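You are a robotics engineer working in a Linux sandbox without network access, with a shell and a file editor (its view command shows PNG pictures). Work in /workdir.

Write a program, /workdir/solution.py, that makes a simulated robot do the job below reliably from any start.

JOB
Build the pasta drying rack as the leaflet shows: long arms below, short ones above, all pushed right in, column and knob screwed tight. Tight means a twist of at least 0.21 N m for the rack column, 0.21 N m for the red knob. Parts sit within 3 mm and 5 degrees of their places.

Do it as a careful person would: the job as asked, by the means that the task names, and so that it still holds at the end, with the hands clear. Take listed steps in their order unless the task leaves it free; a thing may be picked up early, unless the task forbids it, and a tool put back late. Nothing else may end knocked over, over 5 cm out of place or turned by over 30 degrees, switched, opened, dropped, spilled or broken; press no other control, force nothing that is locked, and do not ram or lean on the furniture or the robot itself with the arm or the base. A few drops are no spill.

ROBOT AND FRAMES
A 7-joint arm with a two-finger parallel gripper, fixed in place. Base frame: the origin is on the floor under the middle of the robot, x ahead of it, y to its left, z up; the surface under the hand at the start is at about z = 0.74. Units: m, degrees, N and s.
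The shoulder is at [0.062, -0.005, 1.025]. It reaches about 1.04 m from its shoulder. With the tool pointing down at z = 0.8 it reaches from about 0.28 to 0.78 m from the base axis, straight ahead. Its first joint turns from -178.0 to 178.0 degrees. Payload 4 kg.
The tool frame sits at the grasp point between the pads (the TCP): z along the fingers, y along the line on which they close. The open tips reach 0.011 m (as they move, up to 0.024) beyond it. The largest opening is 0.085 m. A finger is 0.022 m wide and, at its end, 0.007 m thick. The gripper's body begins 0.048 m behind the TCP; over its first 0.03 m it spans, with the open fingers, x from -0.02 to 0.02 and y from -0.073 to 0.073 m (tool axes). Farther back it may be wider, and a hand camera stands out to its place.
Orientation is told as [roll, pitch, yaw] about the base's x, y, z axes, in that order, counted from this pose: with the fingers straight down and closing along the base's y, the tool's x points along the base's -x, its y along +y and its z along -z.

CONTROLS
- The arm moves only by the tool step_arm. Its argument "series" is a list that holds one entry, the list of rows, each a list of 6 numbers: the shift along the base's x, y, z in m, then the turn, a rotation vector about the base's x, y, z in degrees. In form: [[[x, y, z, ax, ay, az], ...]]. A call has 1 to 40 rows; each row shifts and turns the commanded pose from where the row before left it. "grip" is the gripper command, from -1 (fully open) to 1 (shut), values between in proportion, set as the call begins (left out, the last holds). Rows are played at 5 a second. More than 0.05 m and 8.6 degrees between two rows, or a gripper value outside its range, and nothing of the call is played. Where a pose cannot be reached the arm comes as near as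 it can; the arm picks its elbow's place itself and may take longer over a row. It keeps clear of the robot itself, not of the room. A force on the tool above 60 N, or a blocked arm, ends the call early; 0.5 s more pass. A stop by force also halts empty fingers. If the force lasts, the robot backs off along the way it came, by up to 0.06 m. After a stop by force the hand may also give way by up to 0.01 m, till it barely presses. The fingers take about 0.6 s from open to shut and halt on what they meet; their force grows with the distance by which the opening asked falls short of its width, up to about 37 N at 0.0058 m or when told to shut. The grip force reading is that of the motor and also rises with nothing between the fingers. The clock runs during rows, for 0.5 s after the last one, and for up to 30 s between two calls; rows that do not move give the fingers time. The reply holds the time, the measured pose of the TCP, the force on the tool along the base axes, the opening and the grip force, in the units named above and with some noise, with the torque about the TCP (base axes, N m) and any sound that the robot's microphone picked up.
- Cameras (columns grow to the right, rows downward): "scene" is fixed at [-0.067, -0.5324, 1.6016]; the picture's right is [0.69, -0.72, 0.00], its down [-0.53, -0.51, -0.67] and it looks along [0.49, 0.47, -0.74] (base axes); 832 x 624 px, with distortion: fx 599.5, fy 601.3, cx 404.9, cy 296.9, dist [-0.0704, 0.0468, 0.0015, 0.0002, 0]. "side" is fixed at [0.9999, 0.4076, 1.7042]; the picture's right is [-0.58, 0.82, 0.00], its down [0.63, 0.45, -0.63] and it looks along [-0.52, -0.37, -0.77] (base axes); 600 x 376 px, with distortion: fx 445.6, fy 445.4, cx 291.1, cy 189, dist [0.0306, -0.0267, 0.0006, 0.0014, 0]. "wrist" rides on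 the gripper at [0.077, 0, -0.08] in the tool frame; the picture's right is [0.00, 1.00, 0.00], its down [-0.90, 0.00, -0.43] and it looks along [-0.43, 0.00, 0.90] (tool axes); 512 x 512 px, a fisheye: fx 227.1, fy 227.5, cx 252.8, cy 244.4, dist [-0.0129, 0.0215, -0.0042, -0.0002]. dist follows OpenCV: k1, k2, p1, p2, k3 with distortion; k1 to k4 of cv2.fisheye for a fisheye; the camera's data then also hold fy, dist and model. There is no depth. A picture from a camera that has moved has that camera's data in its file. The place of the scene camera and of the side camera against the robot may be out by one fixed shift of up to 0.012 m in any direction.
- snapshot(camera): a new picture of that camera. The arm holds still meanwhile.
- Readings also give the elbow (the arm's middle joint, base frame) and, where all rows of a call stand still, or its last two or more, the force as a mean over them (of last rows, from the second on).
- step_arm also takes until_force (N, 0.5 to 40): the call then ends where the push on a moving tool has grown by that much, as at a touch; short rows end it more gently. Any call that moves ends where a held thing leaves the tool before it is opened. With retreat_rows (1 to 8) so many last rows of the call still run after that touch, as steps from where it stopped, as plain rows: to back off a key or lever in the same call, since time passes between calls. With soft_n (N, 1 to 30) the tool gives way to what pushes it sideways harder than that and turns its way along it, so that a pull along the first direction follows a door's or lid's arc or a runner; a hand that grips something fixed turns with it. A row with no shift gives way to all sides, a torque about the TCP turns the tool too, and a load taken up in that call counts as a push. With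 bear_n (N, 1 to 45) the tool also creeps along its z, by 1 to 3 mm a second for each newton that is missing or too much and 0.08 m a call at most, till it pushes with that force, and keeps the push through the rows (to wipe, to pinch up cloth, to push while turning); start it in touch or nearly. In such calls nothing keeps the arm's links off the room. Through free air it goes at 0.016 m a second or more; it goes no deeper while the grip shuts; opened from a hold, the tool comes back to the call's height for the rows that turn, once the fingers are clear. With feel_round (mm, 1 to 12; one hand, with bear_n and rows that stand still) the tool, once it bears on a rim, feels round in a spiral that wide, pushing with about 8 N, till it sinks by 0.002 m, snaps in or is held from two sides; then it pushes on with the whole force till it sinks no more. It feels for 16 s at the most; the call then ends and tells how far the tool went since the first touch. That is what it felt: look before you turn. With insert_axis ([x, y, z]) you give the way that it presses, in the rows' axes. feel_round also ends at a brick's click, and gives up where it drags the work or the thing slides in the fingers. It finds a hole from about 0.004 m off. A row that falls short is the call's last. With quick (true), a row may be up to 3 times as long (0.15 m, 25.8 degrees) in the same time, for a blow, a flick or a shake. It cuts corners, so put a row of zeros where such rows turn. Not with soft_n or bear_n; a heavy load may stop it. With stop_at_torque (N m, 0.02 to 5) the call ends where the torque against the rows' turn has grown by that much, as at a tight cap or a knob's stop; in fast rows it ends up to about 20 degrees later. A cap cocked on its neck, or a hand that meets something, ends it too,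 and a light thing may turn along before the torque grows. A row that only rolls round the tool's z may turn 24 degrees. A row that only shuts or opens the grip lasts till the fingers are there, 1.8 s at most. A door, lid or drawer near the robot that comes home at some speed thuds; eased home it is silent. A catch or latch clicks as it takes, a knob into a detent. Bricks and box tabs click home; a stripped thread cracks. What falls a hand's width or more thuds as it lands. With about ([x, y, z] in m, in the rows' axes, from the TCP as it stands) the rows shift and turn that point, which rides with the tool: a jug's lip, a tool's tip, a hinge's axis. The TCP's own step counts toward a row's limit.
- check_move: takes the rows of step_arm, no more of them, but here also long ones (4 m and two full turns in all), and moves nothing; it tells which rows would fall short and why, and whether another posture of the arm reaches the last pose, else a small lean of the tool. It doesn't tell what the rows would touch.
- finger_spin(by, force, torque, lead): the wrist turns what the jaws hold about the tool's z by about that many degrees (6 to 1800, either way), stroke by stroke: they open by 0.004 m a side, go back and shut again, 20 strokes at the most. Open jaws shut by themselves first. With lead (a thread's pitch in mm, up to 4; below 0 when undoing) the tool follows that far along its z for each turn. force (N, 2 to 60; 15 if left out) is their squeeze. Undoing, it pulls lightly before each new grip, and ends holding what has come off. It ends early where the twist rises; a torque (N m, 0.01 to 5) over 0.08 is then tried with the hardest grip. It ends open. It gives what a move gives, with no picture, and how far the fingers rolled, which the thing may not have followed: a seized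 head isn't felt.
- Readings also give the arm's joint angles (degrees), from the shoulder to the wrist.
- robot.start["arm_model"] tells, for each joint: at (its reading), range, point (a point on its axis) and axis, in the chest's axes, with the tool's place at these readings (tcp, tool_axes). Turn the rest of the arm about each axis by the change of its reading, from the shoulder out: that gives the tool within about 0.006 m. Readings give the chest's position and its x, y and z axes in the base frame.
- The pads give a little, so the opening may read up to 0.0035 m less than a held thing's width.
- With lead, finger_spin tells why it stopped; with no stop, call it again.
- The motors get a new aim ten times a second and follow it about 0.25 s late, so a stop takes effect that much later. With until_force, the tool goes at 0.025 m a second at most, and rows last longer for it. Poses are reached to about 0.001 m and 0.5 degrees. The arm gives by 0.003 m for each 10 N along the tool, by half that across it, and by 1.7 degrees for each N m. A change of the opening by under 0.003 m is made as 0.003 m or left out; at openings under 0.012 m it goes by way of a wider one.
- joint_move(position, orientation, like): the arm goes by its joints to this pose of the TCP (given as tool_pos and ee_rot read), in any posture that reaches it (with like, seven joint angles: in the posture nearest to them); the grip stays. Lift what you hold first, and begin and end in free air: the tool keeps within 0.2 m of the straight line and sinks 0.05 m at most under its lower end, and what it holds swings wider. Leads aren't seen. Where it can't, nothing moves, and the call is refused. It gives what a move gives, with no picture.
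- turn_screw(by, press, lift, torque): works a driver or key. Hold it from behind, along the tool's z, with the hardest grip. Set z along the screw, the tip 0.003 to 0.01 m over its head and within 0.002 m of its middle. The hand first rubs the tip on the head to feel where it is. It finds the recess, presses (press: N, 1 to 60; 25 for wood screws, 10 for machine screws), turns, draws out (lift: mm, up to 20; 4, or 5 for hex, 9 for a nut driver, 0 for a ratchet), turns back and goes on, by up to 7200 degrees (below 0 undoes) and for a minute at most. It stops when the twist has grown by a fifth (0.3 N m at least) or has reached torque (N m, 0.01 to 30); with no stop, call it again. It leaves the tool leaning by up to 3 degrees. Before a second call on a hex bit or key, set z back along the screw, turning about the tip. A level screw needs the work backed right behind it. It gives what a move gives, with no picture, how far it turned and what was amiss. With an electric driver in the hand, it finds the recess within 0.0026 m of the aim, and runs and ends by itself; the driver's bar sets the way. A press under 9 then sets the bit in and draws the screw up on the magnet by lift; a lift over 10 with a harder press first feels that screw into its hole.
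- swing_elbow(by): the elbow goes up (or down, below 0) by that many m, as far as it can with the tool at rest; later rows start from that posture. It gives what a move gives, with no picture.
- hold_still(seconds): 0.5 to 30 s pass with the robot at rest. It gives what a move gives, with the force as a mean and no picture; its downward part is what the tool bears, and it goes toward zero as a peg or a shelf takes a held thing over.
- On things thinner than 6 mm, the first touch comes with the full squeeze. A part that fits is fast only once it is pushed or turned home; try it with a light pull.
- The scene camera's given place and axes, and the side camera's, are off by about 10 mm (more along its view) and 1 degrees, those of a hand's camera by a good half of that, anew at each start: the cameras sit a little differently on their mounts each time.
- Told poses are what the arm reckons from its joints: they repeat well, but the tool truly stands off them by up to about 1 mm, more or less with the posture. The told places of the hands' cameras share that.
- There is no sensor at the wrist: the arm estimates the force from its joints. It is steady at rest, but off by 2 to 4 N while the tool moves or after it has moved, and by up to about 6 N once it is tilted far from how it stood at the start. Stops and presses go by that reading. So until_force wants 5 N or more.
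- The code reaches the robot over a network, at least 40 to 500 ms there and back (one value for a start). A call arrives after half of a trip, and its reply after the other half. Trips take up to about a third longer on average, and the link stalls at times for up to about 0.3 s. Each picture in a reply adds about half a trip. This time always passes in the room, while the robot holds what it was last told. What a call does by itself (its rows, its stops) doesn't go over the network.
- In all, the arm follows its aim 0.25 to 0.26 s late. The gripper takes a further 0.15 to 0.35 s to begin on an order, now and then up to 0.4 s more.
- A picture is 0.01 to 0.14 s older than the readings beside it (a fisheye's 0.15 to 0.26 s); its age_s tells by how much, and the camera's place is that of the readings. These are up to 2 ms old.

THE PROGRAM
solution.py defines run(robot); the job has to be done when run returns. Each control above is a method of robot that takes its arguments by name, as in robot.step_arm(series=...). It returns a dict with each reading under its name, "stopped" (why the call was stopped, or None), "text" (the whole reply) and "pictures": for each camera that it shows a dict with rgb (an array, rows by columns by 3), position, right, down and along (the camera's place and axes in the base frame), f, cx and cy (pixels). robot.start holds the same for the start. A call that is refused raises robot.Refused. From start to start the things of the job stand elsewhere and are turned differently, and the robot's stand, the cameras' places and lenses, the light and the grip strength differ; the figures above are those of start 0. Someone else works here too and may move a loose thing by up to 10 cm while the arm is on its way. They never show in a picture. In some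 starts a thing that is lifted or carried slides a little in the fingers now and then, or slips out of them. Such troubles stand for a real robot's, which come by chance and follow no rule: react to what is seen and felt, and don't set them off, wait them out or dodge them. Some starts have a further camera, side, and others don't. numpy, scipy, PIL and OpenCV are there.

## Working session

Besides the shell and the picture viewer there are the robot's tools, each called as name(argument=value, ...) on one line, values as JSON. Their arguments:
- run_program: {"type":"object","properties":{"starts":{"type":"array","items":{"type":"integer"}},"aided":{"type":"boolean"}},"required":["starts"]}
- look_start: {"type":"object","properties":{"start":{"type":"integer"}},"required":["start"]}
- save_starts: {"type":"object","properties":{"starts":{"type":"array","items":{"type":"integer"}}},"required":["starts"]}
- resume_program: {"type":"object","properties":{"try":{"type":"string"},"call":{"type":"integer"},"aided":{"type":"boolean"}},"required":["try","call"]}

Start 0 reads:
t: 0.0
tool_pos: [0.4664, 0.2794, 1.0457]
ee_rot: [0.1, 0.0, -0.1]
wrist_force: [0.0, 0.0, 0.0]
torque: [0.0, 0.0, 0.0]
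opening: 0.0851
finger_force: 0.0
joint angles: [23.9, 26.9, -17.5, 72.7, 7.9, 81.4, 139.2]
elbow: [0.2349, 0.0711, 1.4008]
chest position: [0.0, -0.0, 1.0248]
chest axes: [[1.0, -0.0002, 0.0], [0.0002, 1.0, 0.0], [0.0, 0.0, 1.0]]
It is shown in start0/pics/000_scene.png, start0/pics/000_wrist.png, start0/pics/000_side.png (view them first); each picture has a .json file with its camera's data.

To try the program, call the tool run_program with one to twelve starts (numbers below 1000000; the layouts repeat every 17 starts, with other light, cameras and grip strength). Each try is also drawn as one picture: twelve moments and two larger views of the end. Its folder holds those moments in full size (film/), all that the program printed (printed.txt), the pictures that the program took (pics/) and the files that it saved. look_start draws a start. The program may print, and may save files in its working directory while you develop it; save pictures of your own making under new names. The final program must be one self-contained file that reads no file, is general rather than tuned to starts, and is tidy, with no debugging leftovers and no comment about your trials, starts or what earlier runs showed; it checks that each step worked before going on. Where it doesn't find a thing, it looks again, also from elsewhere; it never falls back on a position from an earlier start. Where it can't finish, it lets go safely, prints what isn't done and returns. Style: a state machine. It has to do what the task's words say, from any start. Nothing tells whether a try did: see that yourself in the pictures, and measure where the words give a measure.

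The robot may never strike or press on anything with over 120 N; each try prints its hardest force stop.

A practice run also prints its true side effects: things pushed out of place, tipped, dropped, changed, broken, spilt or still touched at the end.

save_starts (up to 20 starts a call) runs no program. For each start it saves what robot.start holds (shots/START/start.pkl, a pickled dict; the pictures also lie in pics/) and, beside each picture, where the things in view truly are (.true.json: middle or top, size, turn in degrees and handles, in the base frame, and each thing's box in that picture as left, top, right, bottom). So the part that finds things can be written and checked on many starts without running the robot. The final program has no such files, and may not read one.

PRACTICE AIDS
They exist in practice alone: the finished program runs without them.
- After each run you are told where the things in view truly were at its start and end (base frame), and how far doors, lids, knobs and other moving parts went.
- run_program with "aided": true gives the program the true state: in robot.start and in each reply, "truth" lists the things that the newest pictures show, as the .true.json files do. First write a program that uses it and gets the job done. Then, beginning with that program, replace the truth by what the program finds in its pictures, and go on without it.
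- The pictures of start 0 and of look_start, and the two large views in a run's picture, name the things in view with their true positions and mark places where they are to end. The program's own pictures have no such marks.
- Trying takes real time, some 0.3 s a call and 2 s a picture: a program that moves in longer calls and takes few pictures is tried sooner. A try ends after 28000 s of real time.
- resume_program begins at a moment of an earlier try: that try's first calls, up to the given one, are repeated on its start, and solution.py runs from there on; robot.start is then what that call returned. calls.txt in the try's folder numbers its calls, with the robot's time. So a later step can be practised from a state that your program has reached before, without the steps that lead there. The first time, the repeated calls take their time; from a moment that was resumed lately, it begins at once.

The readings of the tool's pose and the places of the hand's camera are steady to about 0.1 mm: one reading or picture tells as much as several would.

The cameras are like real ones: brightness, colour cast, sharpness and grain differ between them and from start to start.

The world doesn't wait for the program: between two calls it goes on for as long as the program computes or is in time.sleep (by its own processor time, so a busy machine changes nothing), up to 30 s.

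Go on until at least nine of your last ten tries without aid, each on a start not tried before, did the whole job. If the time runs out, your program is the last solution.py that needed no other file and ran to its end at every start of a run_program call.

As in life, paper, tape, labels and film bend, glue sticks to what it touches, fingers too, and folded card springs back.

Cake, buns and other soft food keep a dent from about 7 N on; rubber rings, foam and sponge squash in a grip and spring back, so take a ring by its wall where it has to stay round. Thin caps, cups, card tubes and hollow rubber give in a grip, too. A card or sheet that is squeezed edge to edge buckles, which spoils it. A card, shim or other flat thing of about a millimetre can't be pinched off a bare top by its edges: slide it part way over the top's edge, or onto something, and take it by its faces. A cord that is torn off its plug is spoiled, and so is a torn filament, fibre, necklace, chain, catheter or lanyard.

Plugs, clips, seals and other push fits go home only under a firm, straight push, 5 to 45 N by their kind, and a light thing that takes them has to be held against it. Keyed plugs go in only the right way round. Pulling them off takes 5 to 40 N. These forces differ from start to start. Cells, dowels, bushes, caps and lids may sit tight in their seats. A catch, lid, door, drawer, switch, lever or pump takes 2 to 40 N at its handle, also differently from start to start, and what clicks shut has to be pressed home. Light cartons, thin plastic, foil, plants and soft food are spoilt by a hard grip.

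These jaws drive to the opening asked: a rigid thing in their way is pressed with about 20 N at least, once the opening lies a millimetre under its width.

```bash
cd /workdir; ls -laR . | head -50; for f in start0/pics/*.json; do echo $f; cat $f; echo; done; nproc; free -g; python3 -c "import cv2, numpy, scipy; print(cv2.__version__, numpy.__version__, scipy.__version__)"; pip list 2>/dev/null
```

```text
.:
total 16
drwxr-xr-x  4 agent agent 4096 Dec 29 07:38 .
drwxr-xr-x 22 root  root  4096 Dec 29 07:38 ..
drwxr-xr-x  2 agent agent 4096 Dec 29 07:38 pics
drwxr-xr-x  3 agent agent 4096 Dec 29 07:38 start0

./pics:
total 8
drwxr-xr-x 2 agent agent 4096 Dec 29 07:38 .
drwxr-xr-x 4 agent agent 4096 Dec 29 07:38 ..

./start0:
total 12
drwxr-xr-x 3 agent agent 4096 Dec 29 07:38 .
drwxr-xr-x 4 agent agent 4096 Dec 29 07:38 ..
drwxr-xr-x 2 agent agent 4096 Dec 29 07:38 pics

./start0/pics:
total 1564
drwxr-xr-x 2 agent agent   4096 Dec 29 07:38 .
drwxr-xr-x 3 agent agent   4096 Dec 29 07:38 ..
-rw-r--r-- 1 agent agent    277 Jan  1  1970 000_scene.json
-rw-r--r-- 1 agent agent 836891 Jan  1  1970 000_scene.png
-rw-r--r-- 1 agent agent    275 Jan  1  1970 000_side.json
-rw-r--r-- 1 agent agent 395448 Jan  1  1970 000_side.png
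-rw-r--r-- 1 agent agent    273 Jan  1  1970 000_wrist.json
-rw-r--r-- 1 agent agent 342002 Jan  1  1970 000_wrist.png
start0/pics/000_scene.json
{"position": [-0.067, -0.5324, 1.6016], "right": [0.6947, -0.7193, 0.0], "down": [-0.5311, -0.5129, -0.6745], "along": [0.4852, 0.4686, -0.7383], "f": 599.5, "cx": 404.9, "cy": 296.9, "fy": 601.3, "dist": [-0.0704, 0.0468, 0.0015, 0.0002, 0], "model": "radial", "age_s": 0.114}
start0/pics/000_side.json
{"position": [0.9999, 0.4076, 1.7042], "right": [-0.5777, 0.8162, 0.0], "down": [0.6308, 0.4465, -0.6347], "along": [-0.518, -0.3666, -0.7728], "f": 445.6, "cx": 291.1, "cy": 189.0, "fy": 445.4, "dist": [0.0306, -0.0267, 0.0006, 0.0014, 0], "model": "radial", "age_s": 0.113}
start0/pics/000_wrist.json
{"position": [0.3889, 0.2799, 1.1255], "right": [0.0008, 1.0, 0.0012], "down": [0.9026, -0.0012, 0.4303], "along": [0.4303, 0.0007, -0.9026], "f": 227.1, "cx": 252.8, "cy": 244.4, "fy": 227.5, "dist": [-0.0129, 0.0215, -0.0042, -0.0002], "model": "fisheye", "age_s": 0.184}
2
               total        used        free      shared  buff/cache   available
Mem:               3           0           3           0           0           3
Swap:              0           0           0
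4.12.0 2.3.5 1.16.1
```

View /workdir/start0/pics/000_scene.png

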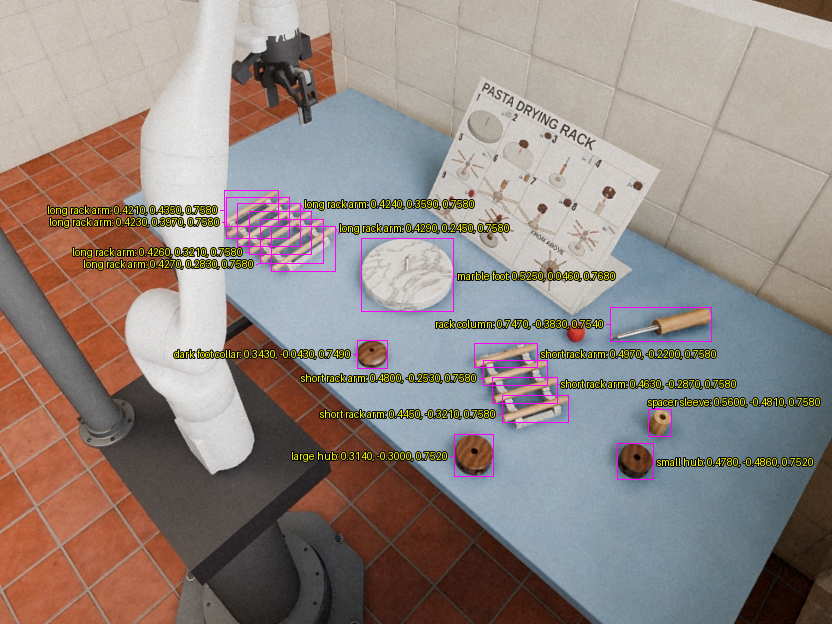

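View /workdir/start0/pics/000_wrist.png

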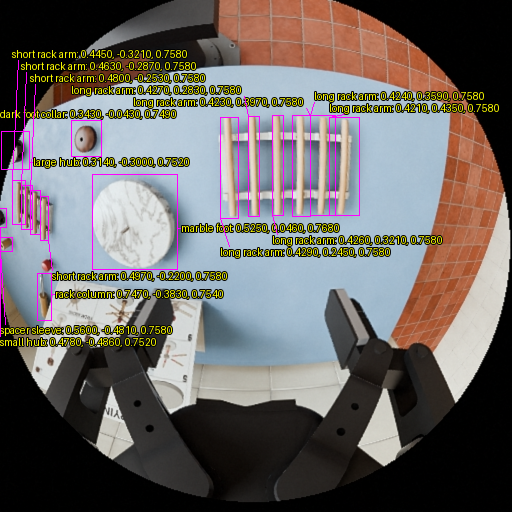

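View /workdir/start0/pics/000_side.png

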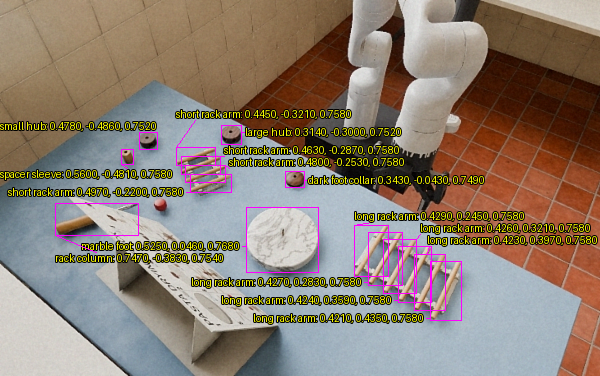

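save_starts(starts=[0,1,2,3,4,5,6,7,8,9,10,11,12,13,14,15,16])

```text
shots/0: start.pkl, pics/000_scene.true.json, pics/000_wrist.true.json, pics/000_side.true.json
shots/1: start.pkl, pics/000_scene.true.json, pics/000_wrist.true.json, pics/000_side.true.json
shots/2: start.pkl, pics/000_scene.true.json, pics/000_wrist.true.json, pics/000_side.true.json
shots/3: start.pkl, pics/000_scene.true.json, pics/000_wrist.true.json, pics/000_side.true.json
shots/4: start.pkl, pics/000_scene.true.json, pics/000_wrist.true.json, pics/000_side.true.json
shots/5: start.pkl, pics/000_scene.true.json, pics/000_wrist.true.json, pics/000_side.true.json
shots/6: start.pkl, pics/000_scene.true.json, pics/000_wrist.true.json, pics/000_side.true.json
shots/7: start.pkl, pics/000_scene.true.json, pics/000_wrist.true.json, pics/000_side.true.json
shots/8: start.pkl, pics/000_scene.true.json, pics/000_wrist.true.json, pics/000_side.true.json
shots/9: start.pkl, pics/000_scene.true.json, pics/000_wrist.true.json, pics/000_side.true.json
shots/10: start.pkl, pics/000_scene.true.json, pics/000_wrist.true.json, pics/000_side.true.json
shots/11: start.pkl, pics/000_scene.true.json, pics/000_wrist.true.json, pics/000_side.true.json
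shots/12: start.pkl, pics/000_scene.true.json, pics/000_wrist.true.json, pics/000_side.true.json
shots/13: start.pkl, pics/000_scene.true.json, pics/000_wrist.true.json, pics/000_side.true.json
shots/14: start.pkl, pics/000_scene.true.json, pics/000_wrist.true.json, pics/000_side.true.json
shots/15: start.pkl, pics/000_scene.true.json, pics/000_wrist.true.json, pics/000_side.true.json
shots/16: start.pkl, pics/000_scene.true.json, pics/000_wrist.true.json, pics/000_side.true.json
```

```bash
cd /workdir; ls shots/0/pics; python3 -c "
import json,pickle
for n in ['scene','wrist','side']:
    d=json.load(open(f'shots/0/pics/000_{n}.true.json'))
    print(n)
    if isinstance(d,list):
        for t in d: print(t)
    else: print(d)
s=pickle.load(open('shots/0/start.pkl','rb'))
for k,v in s.items():
    if k=='pictures':
        for c,p in v.items(): print(c,{a:(b if a!='rgb' else b.shape) for a,b in p.items()})
    else: print(k,v)
"
```

```text
000_scene.json
000_scene.png
000_scene.true.json
000_side.json
000_side.png
000_side.true.json
000_wrist.json
000_wrist.png
000_wrist.true.json
scene
{'time_s': 0.0, 'things': [{'name': 'marble foot', 'centre': [0.525, 0.046, 0.768], 'size': [0.18, 0.18, 0.057], 'yaw': -83.0, 'tilt': 0, 'foot_top_z': [0.74, 0.797], 'box': [361, 238, 453, 311]}, {'name': 'dark foot collar', 'centre': [0.343, -0.043, 0.749], 'size': [0.054, 0.054, 0.018], 'yaw': -147.0, 'tilt': 0, 'foot_top_z': [0.74, 0.758], 'box': [357, 340, 387, 368]}, {'name': 'large hub', 'centre': [0.314, -0.3, 0.752], 'size': [0.058, 0.058, 0.024], 'yaw': 57.0, 'tilt': 0, 'foot_top_z': [0.74, 0.764], 'box': [454, 434, 493, 476]}, {'name': 'long rack arm', 'centre': [0.421, 0.435, 0.758], 'size': [0.012, 0.012, 0.165], 'yaw': -88.0, 'tilt': 90, 'foot_top_z': [0.752, 0.764], 'box':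 [224, 190, 278, 226]}, {'name': 'long rack arm', 'centre': [0.423, 0.397, 0.758], 'size': [0.012, 0.012, 0.165], 'yaw': -88.0, 'tilt': 90, 'foot_top_z': [0.752, 0.764], 'box': [226, 197, 289, 238]}, {'name': 'long rack arm', 'centre': [0.424, 0.359, 0.758], 'size': [0.012, 0.012, 0.165], 'yaw': -88.0, 'tilt': 90, 'foot_top_z': [0.752, 0.764], 'box': [237, 203, 300, 246]}, {'name': 'long rack arm', 'centre': [0.426, 0.321, 0.758], 'size': [0.012, 0.012, 0.165], 'yaw': -88.0, 'tilt': 90, 'foot_top_z': [0.752, 0.764], 'box': [249, 211, 311, 254]}, {'name': 'long rack arm', 'centre': [0.427, 0.283, 0.758], 'size': [0.012, 0.012, 0.165], 'yaw': -88.0, 'tilt': 90, 'foot_top_z': [0.752, 0.764], 'box': [260, 219, 323, 263]}, {'name': 'long rack arm', 'centre': [0.429, 0.245, 0.758], 'size': [0.012, 0.012, 0.165], 'yaw': -88.0, 'tilt': 90, 'foot_top_z': [0.752, 0.764], 'box': [271, 226, 335, 271]}, {'name': 'spacer sleeve', 'centre': [0.56, -0.481, 0.758], 'size': [0.027, 0.026, 0.036], 'yaw': 68.0, 'tilt': 0, 'foot_top_z': [0.74, 0.776], 'box': [648, 409, 671, 436]}, {'name': 'small hub', 'centre': [0.478, -0.486, 0.752], 'size': [0.048, 0.048, 0.024], 'yaw': 68.0, 'tilt': 0, 'foot_top_z': [0.74, 0.764], 'box': [617, 443, 653, 479]}, {'name': 'short rack arm', 'centre': [0.497, -0.22, 0.758], 'size': [0.012, 0.012, 0.115], 'yaw': -117.0, 'tilt': 90, 'foot_top_z': [0.752, 0.764], 'box': [474, 343, 537, 367]}, {'name': 'short rack arm', 'centre': [0.48, -0.253, 0.758], 'size': [0.012, 0.012, 0.115], 'yaw': -117.0, 'tilt': 90, 'foot_top_z': [0.752, 0.764], 'box': [483, 360, 547, 385]}, {'name': 'short rack arm', 'centre': [0.463, -0.287, 0.758], 'size': [0.012, 0.012, 0.115], 'yaw': -117.0, 'tilt': 90, 'foot_top_z': [0.752, 0.764], 'box': [492, 377, 557, 403]}, {'name': 'short rack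 arm', 'centre': [0.445, -0.321, 0.758], 'size': [0.012, 0.012, 0.115], 'yaw': -117.0, 'tilt': 90, 'foot_top_z': [0.752, 0.764], 'box': [502, 395, 568, 422]}, {'name': 'rack column', 'centre': [0.747, -0.383, 0.754], 'size': [0.03, 0.03, 0.2], 'yaw': 150.0, 'tilt': 91, 'foot_top_z': [0.738, 0.77], 'box': [610, 307, 711, 341]}]}
wrist
{'time_s': 0.0, 'things': [{'name': 'marble foot', 'centre': [0.525, 0.046, 0.768], 'size': [0.18, 0.18, 0.057], 'yaw': -83.0, 'tilt': 0, 'foot_top_z': [0.74, 0.797], 'box': [92, 174, 177, 269]}, {'name': 'dark foot collar', 'centre': [0.343, -0.043, 0.749], 'size': [0.054, 0.054, 0.018], 'yaw': -147.0, 'tilt': 0, 'foot_top_z': [0.74, 0.758], 'box': [71, 120, 101, 156]}, {'name': 'large hub', 'centre': [0.314, -0.3, 0.752], 'size': [0.058, 0.058, 0.024], 'yaw': 57.0, 'tilt': 0, 'foot_top_z': [0.74, 0.764], 'box': [1, 131, 29, 169]}, {'name': 'long rack arm', 'centre': [0.421, 0.435, 0.758], 'size': [0.012, 0.012, 0.165], 'yaw': -88.0, 'tilt': 90, 'foot_top_z': [0.752, 0.764], 'box': [329, 117, 359, 215]}, {'name': 'long rack arm', 'centre': [0.423, 0.397, 0.758], 'size': [0.012, 0.012, 0.165], 'yaw': -88.0, 'tilt': 90, 'foot_top_z': [0.752, 0.764], 'box': [310, 115, 335, 215]}, {'name': 'long rack arm', 'centre': [0.424, 0.359, 0.758], 'size': [0.012, 0.012, 0.165], 'yaw': -88.0, 'tilt': 90, 'foot_top_z': [0.752, 0.764], 'box': [292, 115, 310, 216]}, {'name': 'long rack arm', 'centre': [0.426, 0.321, 0.758], 'size': [0.012, 0.012, 0.165], 'yaw': -88.0, 'tilt': 90, 'foot_top_z': [0.752, 0.764], 'box': [272, 115, 283, 215]}, {'name': 'long rack arm', 'centre': [0.427, 0.283, 0.758], 'size': [0.012, 0.012, 0.165], 'yaw': -88.0, 'tilt': 90, 'foot_top_z': [0.752, 0.764], 'box': [248, 116, 259, 216]}, {'name': 'long rack arm', 'centre': [0.429, 0.245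, 0.758], 'size': [0.012, 0.012, 0.165], 'yaw': -88.0, 'tilt': 90, 'foot_top_z': [0.752, 0.764], 'box': [220, 117, 238, 218]}, {'name': 'spacer sleeve', 'centre': [0.56, -0.481, 0.758], 'size': [0.027, 0.026, 0.036], 'yaw': 68.0, 'tilt': 0, 'foot_top_z': [0.74, 0.776], 'box': [-1, 237, 12, 251]}, {'name': 'small hub', 'centre': [0.478, -0.486, 0.752], 'size': [0.048, 0.048, 0.024], 'yaw': 68.0, 'tilt': 0, 'foot_top_z': [0.74, 0.764], 'box': [-7, 208, 6, 227]}, {'name': 'short rack arm', 'centre': [0.497, -0.22, 0.758], 'size': [0.012, 0.012, 0.115], 'yaw': -117.0, 'tilt': 90, 'foot_top_z': [0.752, 0.764], 'box': [40, 196, 48, 240]}, {'name': 'short rack arm', 'centre': [0.48, -0.253, 0.758], 'size': [0.012, 0.012, 0.115], 'yaw': -117.0, 'tilt': 90, 'foot_top_z': [0.752, 0.764], 'box': [30, 190, 40, 234]}, {'name': 'short rack arm', 'centre': [0.463, -0.287, 0.758], 'size': [0.012, 0.012, 0.115], 'yaw': -117.0, 'tilt': 90, 'foot_top_z': [0.752, 0.764], 'box': [21, 185, 32, 229]}, {'name': 'short rack arm', 'centre': [0.445, -0.321, 0.758], 'size': [0.012, 0.012, 0.115], 'yaw': -117.0, 'tilt': 90, 'foot_top_z': [0.752, 0.764], 'box': [12, 180, 25, 224]}, {'name': 'rack column', 'centre': [0.747, -0.383, 0.754], 'size': [0.03, 0.03, 0.2], 'yaw': 150.0, 'tilt': 91, 'foot_top_z': [0.738, 0.77], 'box': [37, 273, 51, 320]}]}
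side
{'time_s': 0.0, 'things': [{'name': 'marble foot', 'centre': [0.525, 0.046, 0.768], 'size': [0.18, 0.18, 0.057], 'yaw': -83.0, 'tilt': 0, 'foot_top_z': [0.74, 0.797], 'box': [246, 207, 318, 272]}, {'name': 'dark foot collar', 'centre': [0.343, -0.043, 0.749], 'size': [0.054, 0.054, 0.018], 'yaw': -147.0, 'tilt': 0, 'foot_top_z': [0.74, 0.758], 'box': [285, 171, 304, 187]}, {'name': 'large hub', 'centre': [0.314, -0.3, 0.752], 'size': [0.058, 0.058, 0.024], 'yaw': 57.0, 'tilt': 0, 'foot_top_z': [0.74, 0.764], 'box': [221, 125, 241, 144]}, {'name': 'long rack arm', 'centre': [0.421, 0.435, 0.758], 'size': [0.012, 0.012, 0.165], 'yaw': -88.0, 'tilt': 90, 'foot_top_z': [0.752, 0.764], 'box': [430, 261, 461, 320]}, {'name': 'long rack arm', 'centre': [0.423, 0.397, 0.758], 'size': [0.012, 0.012, 0.165], 'yaw': -88.0, 'tilt': 90, 'foot_top_z': [0.752, 0.764], 'box': [414, 254, 445, 310]}, {'name': 'long rack arm', 'centre': [0.424, 0.359, 0.758], 'size': [0.012, 0.012, 0.165], 'yaw': -88.0, 'tilt': 90, 'foot_top_z': [0.752, 0.764], 'box': [398, 246, 431, 302]}, {'name': 'long rack arm', 'centre': [0.426, 0.321, 0.758], 'size': [0.012, 0.012, 0.165], 'yaw': -88.0, 'tilt': 90, 'foot_top_z': [0.752, 0.764], 'box': [383, 239, 416, 293]}, {'name': 'long rack arm', 'centre': [0.427, 0.283, 0.758], 'size': [0.012, 0.012, 0.165], 'yaw': -88.0, 'tilt': 90, 'foot_top_z': [0.752, 0.764], 'box': [368, 232, 402, 285]}, {'name': 'long rack arm', 'centre': [0.429, 0.245, 0.758], 'size': [0.012, 0.012, 0.165], 'yaw': -88.0, 'tilt': 90, 'foot_top_z': [0.752, 0.764], 'box': [354, 225, 388, 276]}, {'name': 'spacer sleeve', 'centre': [0.56, -0.481, 0.758], 'size': [0.027, 0.026, 0.036], 'yaw': 68.0, 'tilt': 0, 'foot_top_z': [0.74, 0.776], 'box': [121, 149, 133, 164]}, {'name': 'small hub', 'centre':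 [0.478, -0.486, 0.752], 'size': [0.048, 0.048, 0.024], 'yaw': 68.0, 'tilt': 0, 'foot_top_z': [0.74, 0.764], 'box': [139, 132, 157, 149]}, {'name': 'short rack arm', 'centre': [0.497, -0.22, 0.758], 'size': [0.012, 0.012, 0.115], 'yaw': -117.0, 'tilt': 90, 'foot_top_z': [0.752, 0.764], 'box': [190, 174, 231, 192]}, {'name': 'short rack arm', 'centre': [0.48, -0.253, 0.758], 'size': [0.012, 0.012, 0.115], 'yaw': -117.0, 'tilt': 90, 'foot_top_z': [0.752, 0.764], 'box': [185, 165, 225, 182]}, {'name': 'short rack arm', 'centre': [0.463, -0.287, 0.758], 'size': [0.012, 0.012, 0.115], 'yaw': -117.0, 'tilt': 90, 'foot_top_z': [0.752, 0.764], 'box': [181, 156, 220, 174]}, {'name': 'short rack arm', 'centre': [0.445, -0.321, 0.758], 'size': [0.012, 0.012, 0.115], 'yaw': -117.0, 'tilt': 90, 'foot_top_z': [0.752, 0.764], 'box': [176, 147, 215, 165]}, {'name': 'rack column', 'centre': [0.747, -0.383, 0.754], 'size': [0.03, 0.03, 0.2], 'yaw': 150.0, 'tilt': 91, 'foot_top_z': [0.738, 0.77], 'box': [55, 203, 138, 235]}]}
stopped None
text t: 0.0
tool_pos: [0.4664, 0.2794, 1.0457]
ee_rot: [0.1, 0.0, -0.1]
wrist_force: [0.0, 0.0, 0.0]
torque: [0.0, 0.0, 0.0]
opening: 0.0851
finger_force: 0.0
joint angles: [23.9, 26.9, -17.5, 72.7, 7.9, 81.4, 139.2]
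elbow: [0.2349, 0.0711, 1.4008]
chest position: [0.0, -0.0, 1.0248]
chest axes: [[1.0, -0.0002, 0.0], [0.0002, 1.0, 0.0], [0.0, 0.0, 1.0]]
t 0.0
tool_pos [0.4664, 0.2794, 1.0457]
ee_rot [0.1, 0.0, -0.1]
wrist_force [0.0, 0.0, 0.0]
torque [0.0, 0.0, 0.0]
opening 0.0851
finger_force 0.0
joint angles [23.9, 26.9, -17.5, 72.7, 7.9, 81.4, 139.2]
elbow [0.2349, 0.0711, 1.4008]
chest position [0.0, -0.0, 1.0248]
chest axes [[1.0, -0.0002, 0.0], [0.0002, 1.0, 0.0], [0.0, 0.0, 1.0]]
scene {'position': array([-0.067 , -0.5324,  1.6016]), 'right': array([ 0.6947, -0.7193,  0.    ]), 'down': array([-0.5311, -0.5129, -0.6745]), 'along': array([ 0.4852,  0.4686, -0.7383]), 'f': 599.5, 'cx': 404.9, 'cy': 296.9, 'fy': 601.3, 'dist': array([-0.0704,  0.0468,  0.0015,  0.0002,  0.    ]), 'model': 'radial', 'age_s': 0.114, 'rgb': (624, 832, 3)}
wrist {'position': array([0.3889, 0.2799, 1.1255]), 'right': array([8.0e-04, 1.0e+00, 1.2e-03]), 'down': array([ 0.9026, -0.0012,  0.4303]), 'along': array([ 4.303e-01,  7.000e-04, -9.026e-01]), 'f': 227.1, 'cx': 252.8, 'cy': 244.4, 'fy': 227.5, 'dist': array([-0.0129,  0.0215, -0.0042, -0.0002]), 'model': 'fisheye', 'age_s': 0.184, 'rgb': (512, 512, 3)}
side {'position': array([0.9999, 0.4076, 1.7042]), 'right': array([-0.5777,  0.8162,  0.    ]), 'down': array([ 0.6308,  0.4465, -0.6347]), 'along': array([-0.518 , -0.3666, -0.7728]), 'f': 445.6, 'cx': 291.1, 'cy': 189.0, 'fy': 445.4, 'dist': array([ 0.0306, -0.0267,  0.0006,  0.0014,  0.    ]), 'model': 'radial', 'age_s': 0.113, 'rgb': (376, 600, 3)}
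arm_model {'at': [23.9, 26.92, -17.45, 72.75, 7.86, 81.43, 139.2], 'range': [[-175.0, 175.0], [-126.0, 126.0], [-175.0, 175.0], [2.0, 145.0], [-175.0, 175.0], [-117.0, 117.0], [-175.0, 175.0]], 'point': [[0.06, 0.0, -0.1284], [0.0622, -0.0049, 0.0], [0.1518, 0.0278, 0.1876], [0.2349, 0.0713, 0.376], [0.3871, 0.2107, 0.346], [0.4664, 0.2792, 0.3303], [0.4663, 0.2795, 0.1629]], 'axis': [[0.0, 0.0, 1.0], [-0.4051, 0.9143, 0.0], [-0.414, -0.1834, -0.8916], [-0.631, 0.7638, 0.1358], [-0.7494, -0.6453, 0.1481], [-0.6525, 0.7578, 0.0005], [-0.0004, -0.0011, 1.0]], 'slides': [False, False, False, False, False, False, False], 'tcp': [0.4664, 0.2796, 0.0208], 'tool_axes': [[-1.0, 0.0013, -0.0004], [0.0013, 1.0, 0.0011], [0.0004, 0.0011, -1.0]]}
```

```bash
cd /workdir; python3 -c "
from PIL import Image
ims=[Image.open(f'shots/{i}/pics/000_scene.png') for i in range(17)]
print([i.size for i in ims])
for k in range(3):
    W=Image.new('RGB',(832*2,624*3))
    for j,im in enumerate(ims[k*6:k*6+6]):
        W.paste(im,((j%2)*832,(j//2)*624))
    W.save(f'/tmp/m{k}.png')
im=ims[0].crop((420,60,680,320)).resize((1300,1300),Image.LANCZOS); im.save('/tmp/leaf.png')
"
```

```text
[(832, 624), (832, 624), (832, 624), (832, 624), (832, 624), (832, 624), (832, 624), (832, 624), (832, 624), (832, 624), (832, 624), (832, 624), (832, 624), (832, 624), (832, 624), (832, 624), (832, 624)]
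```

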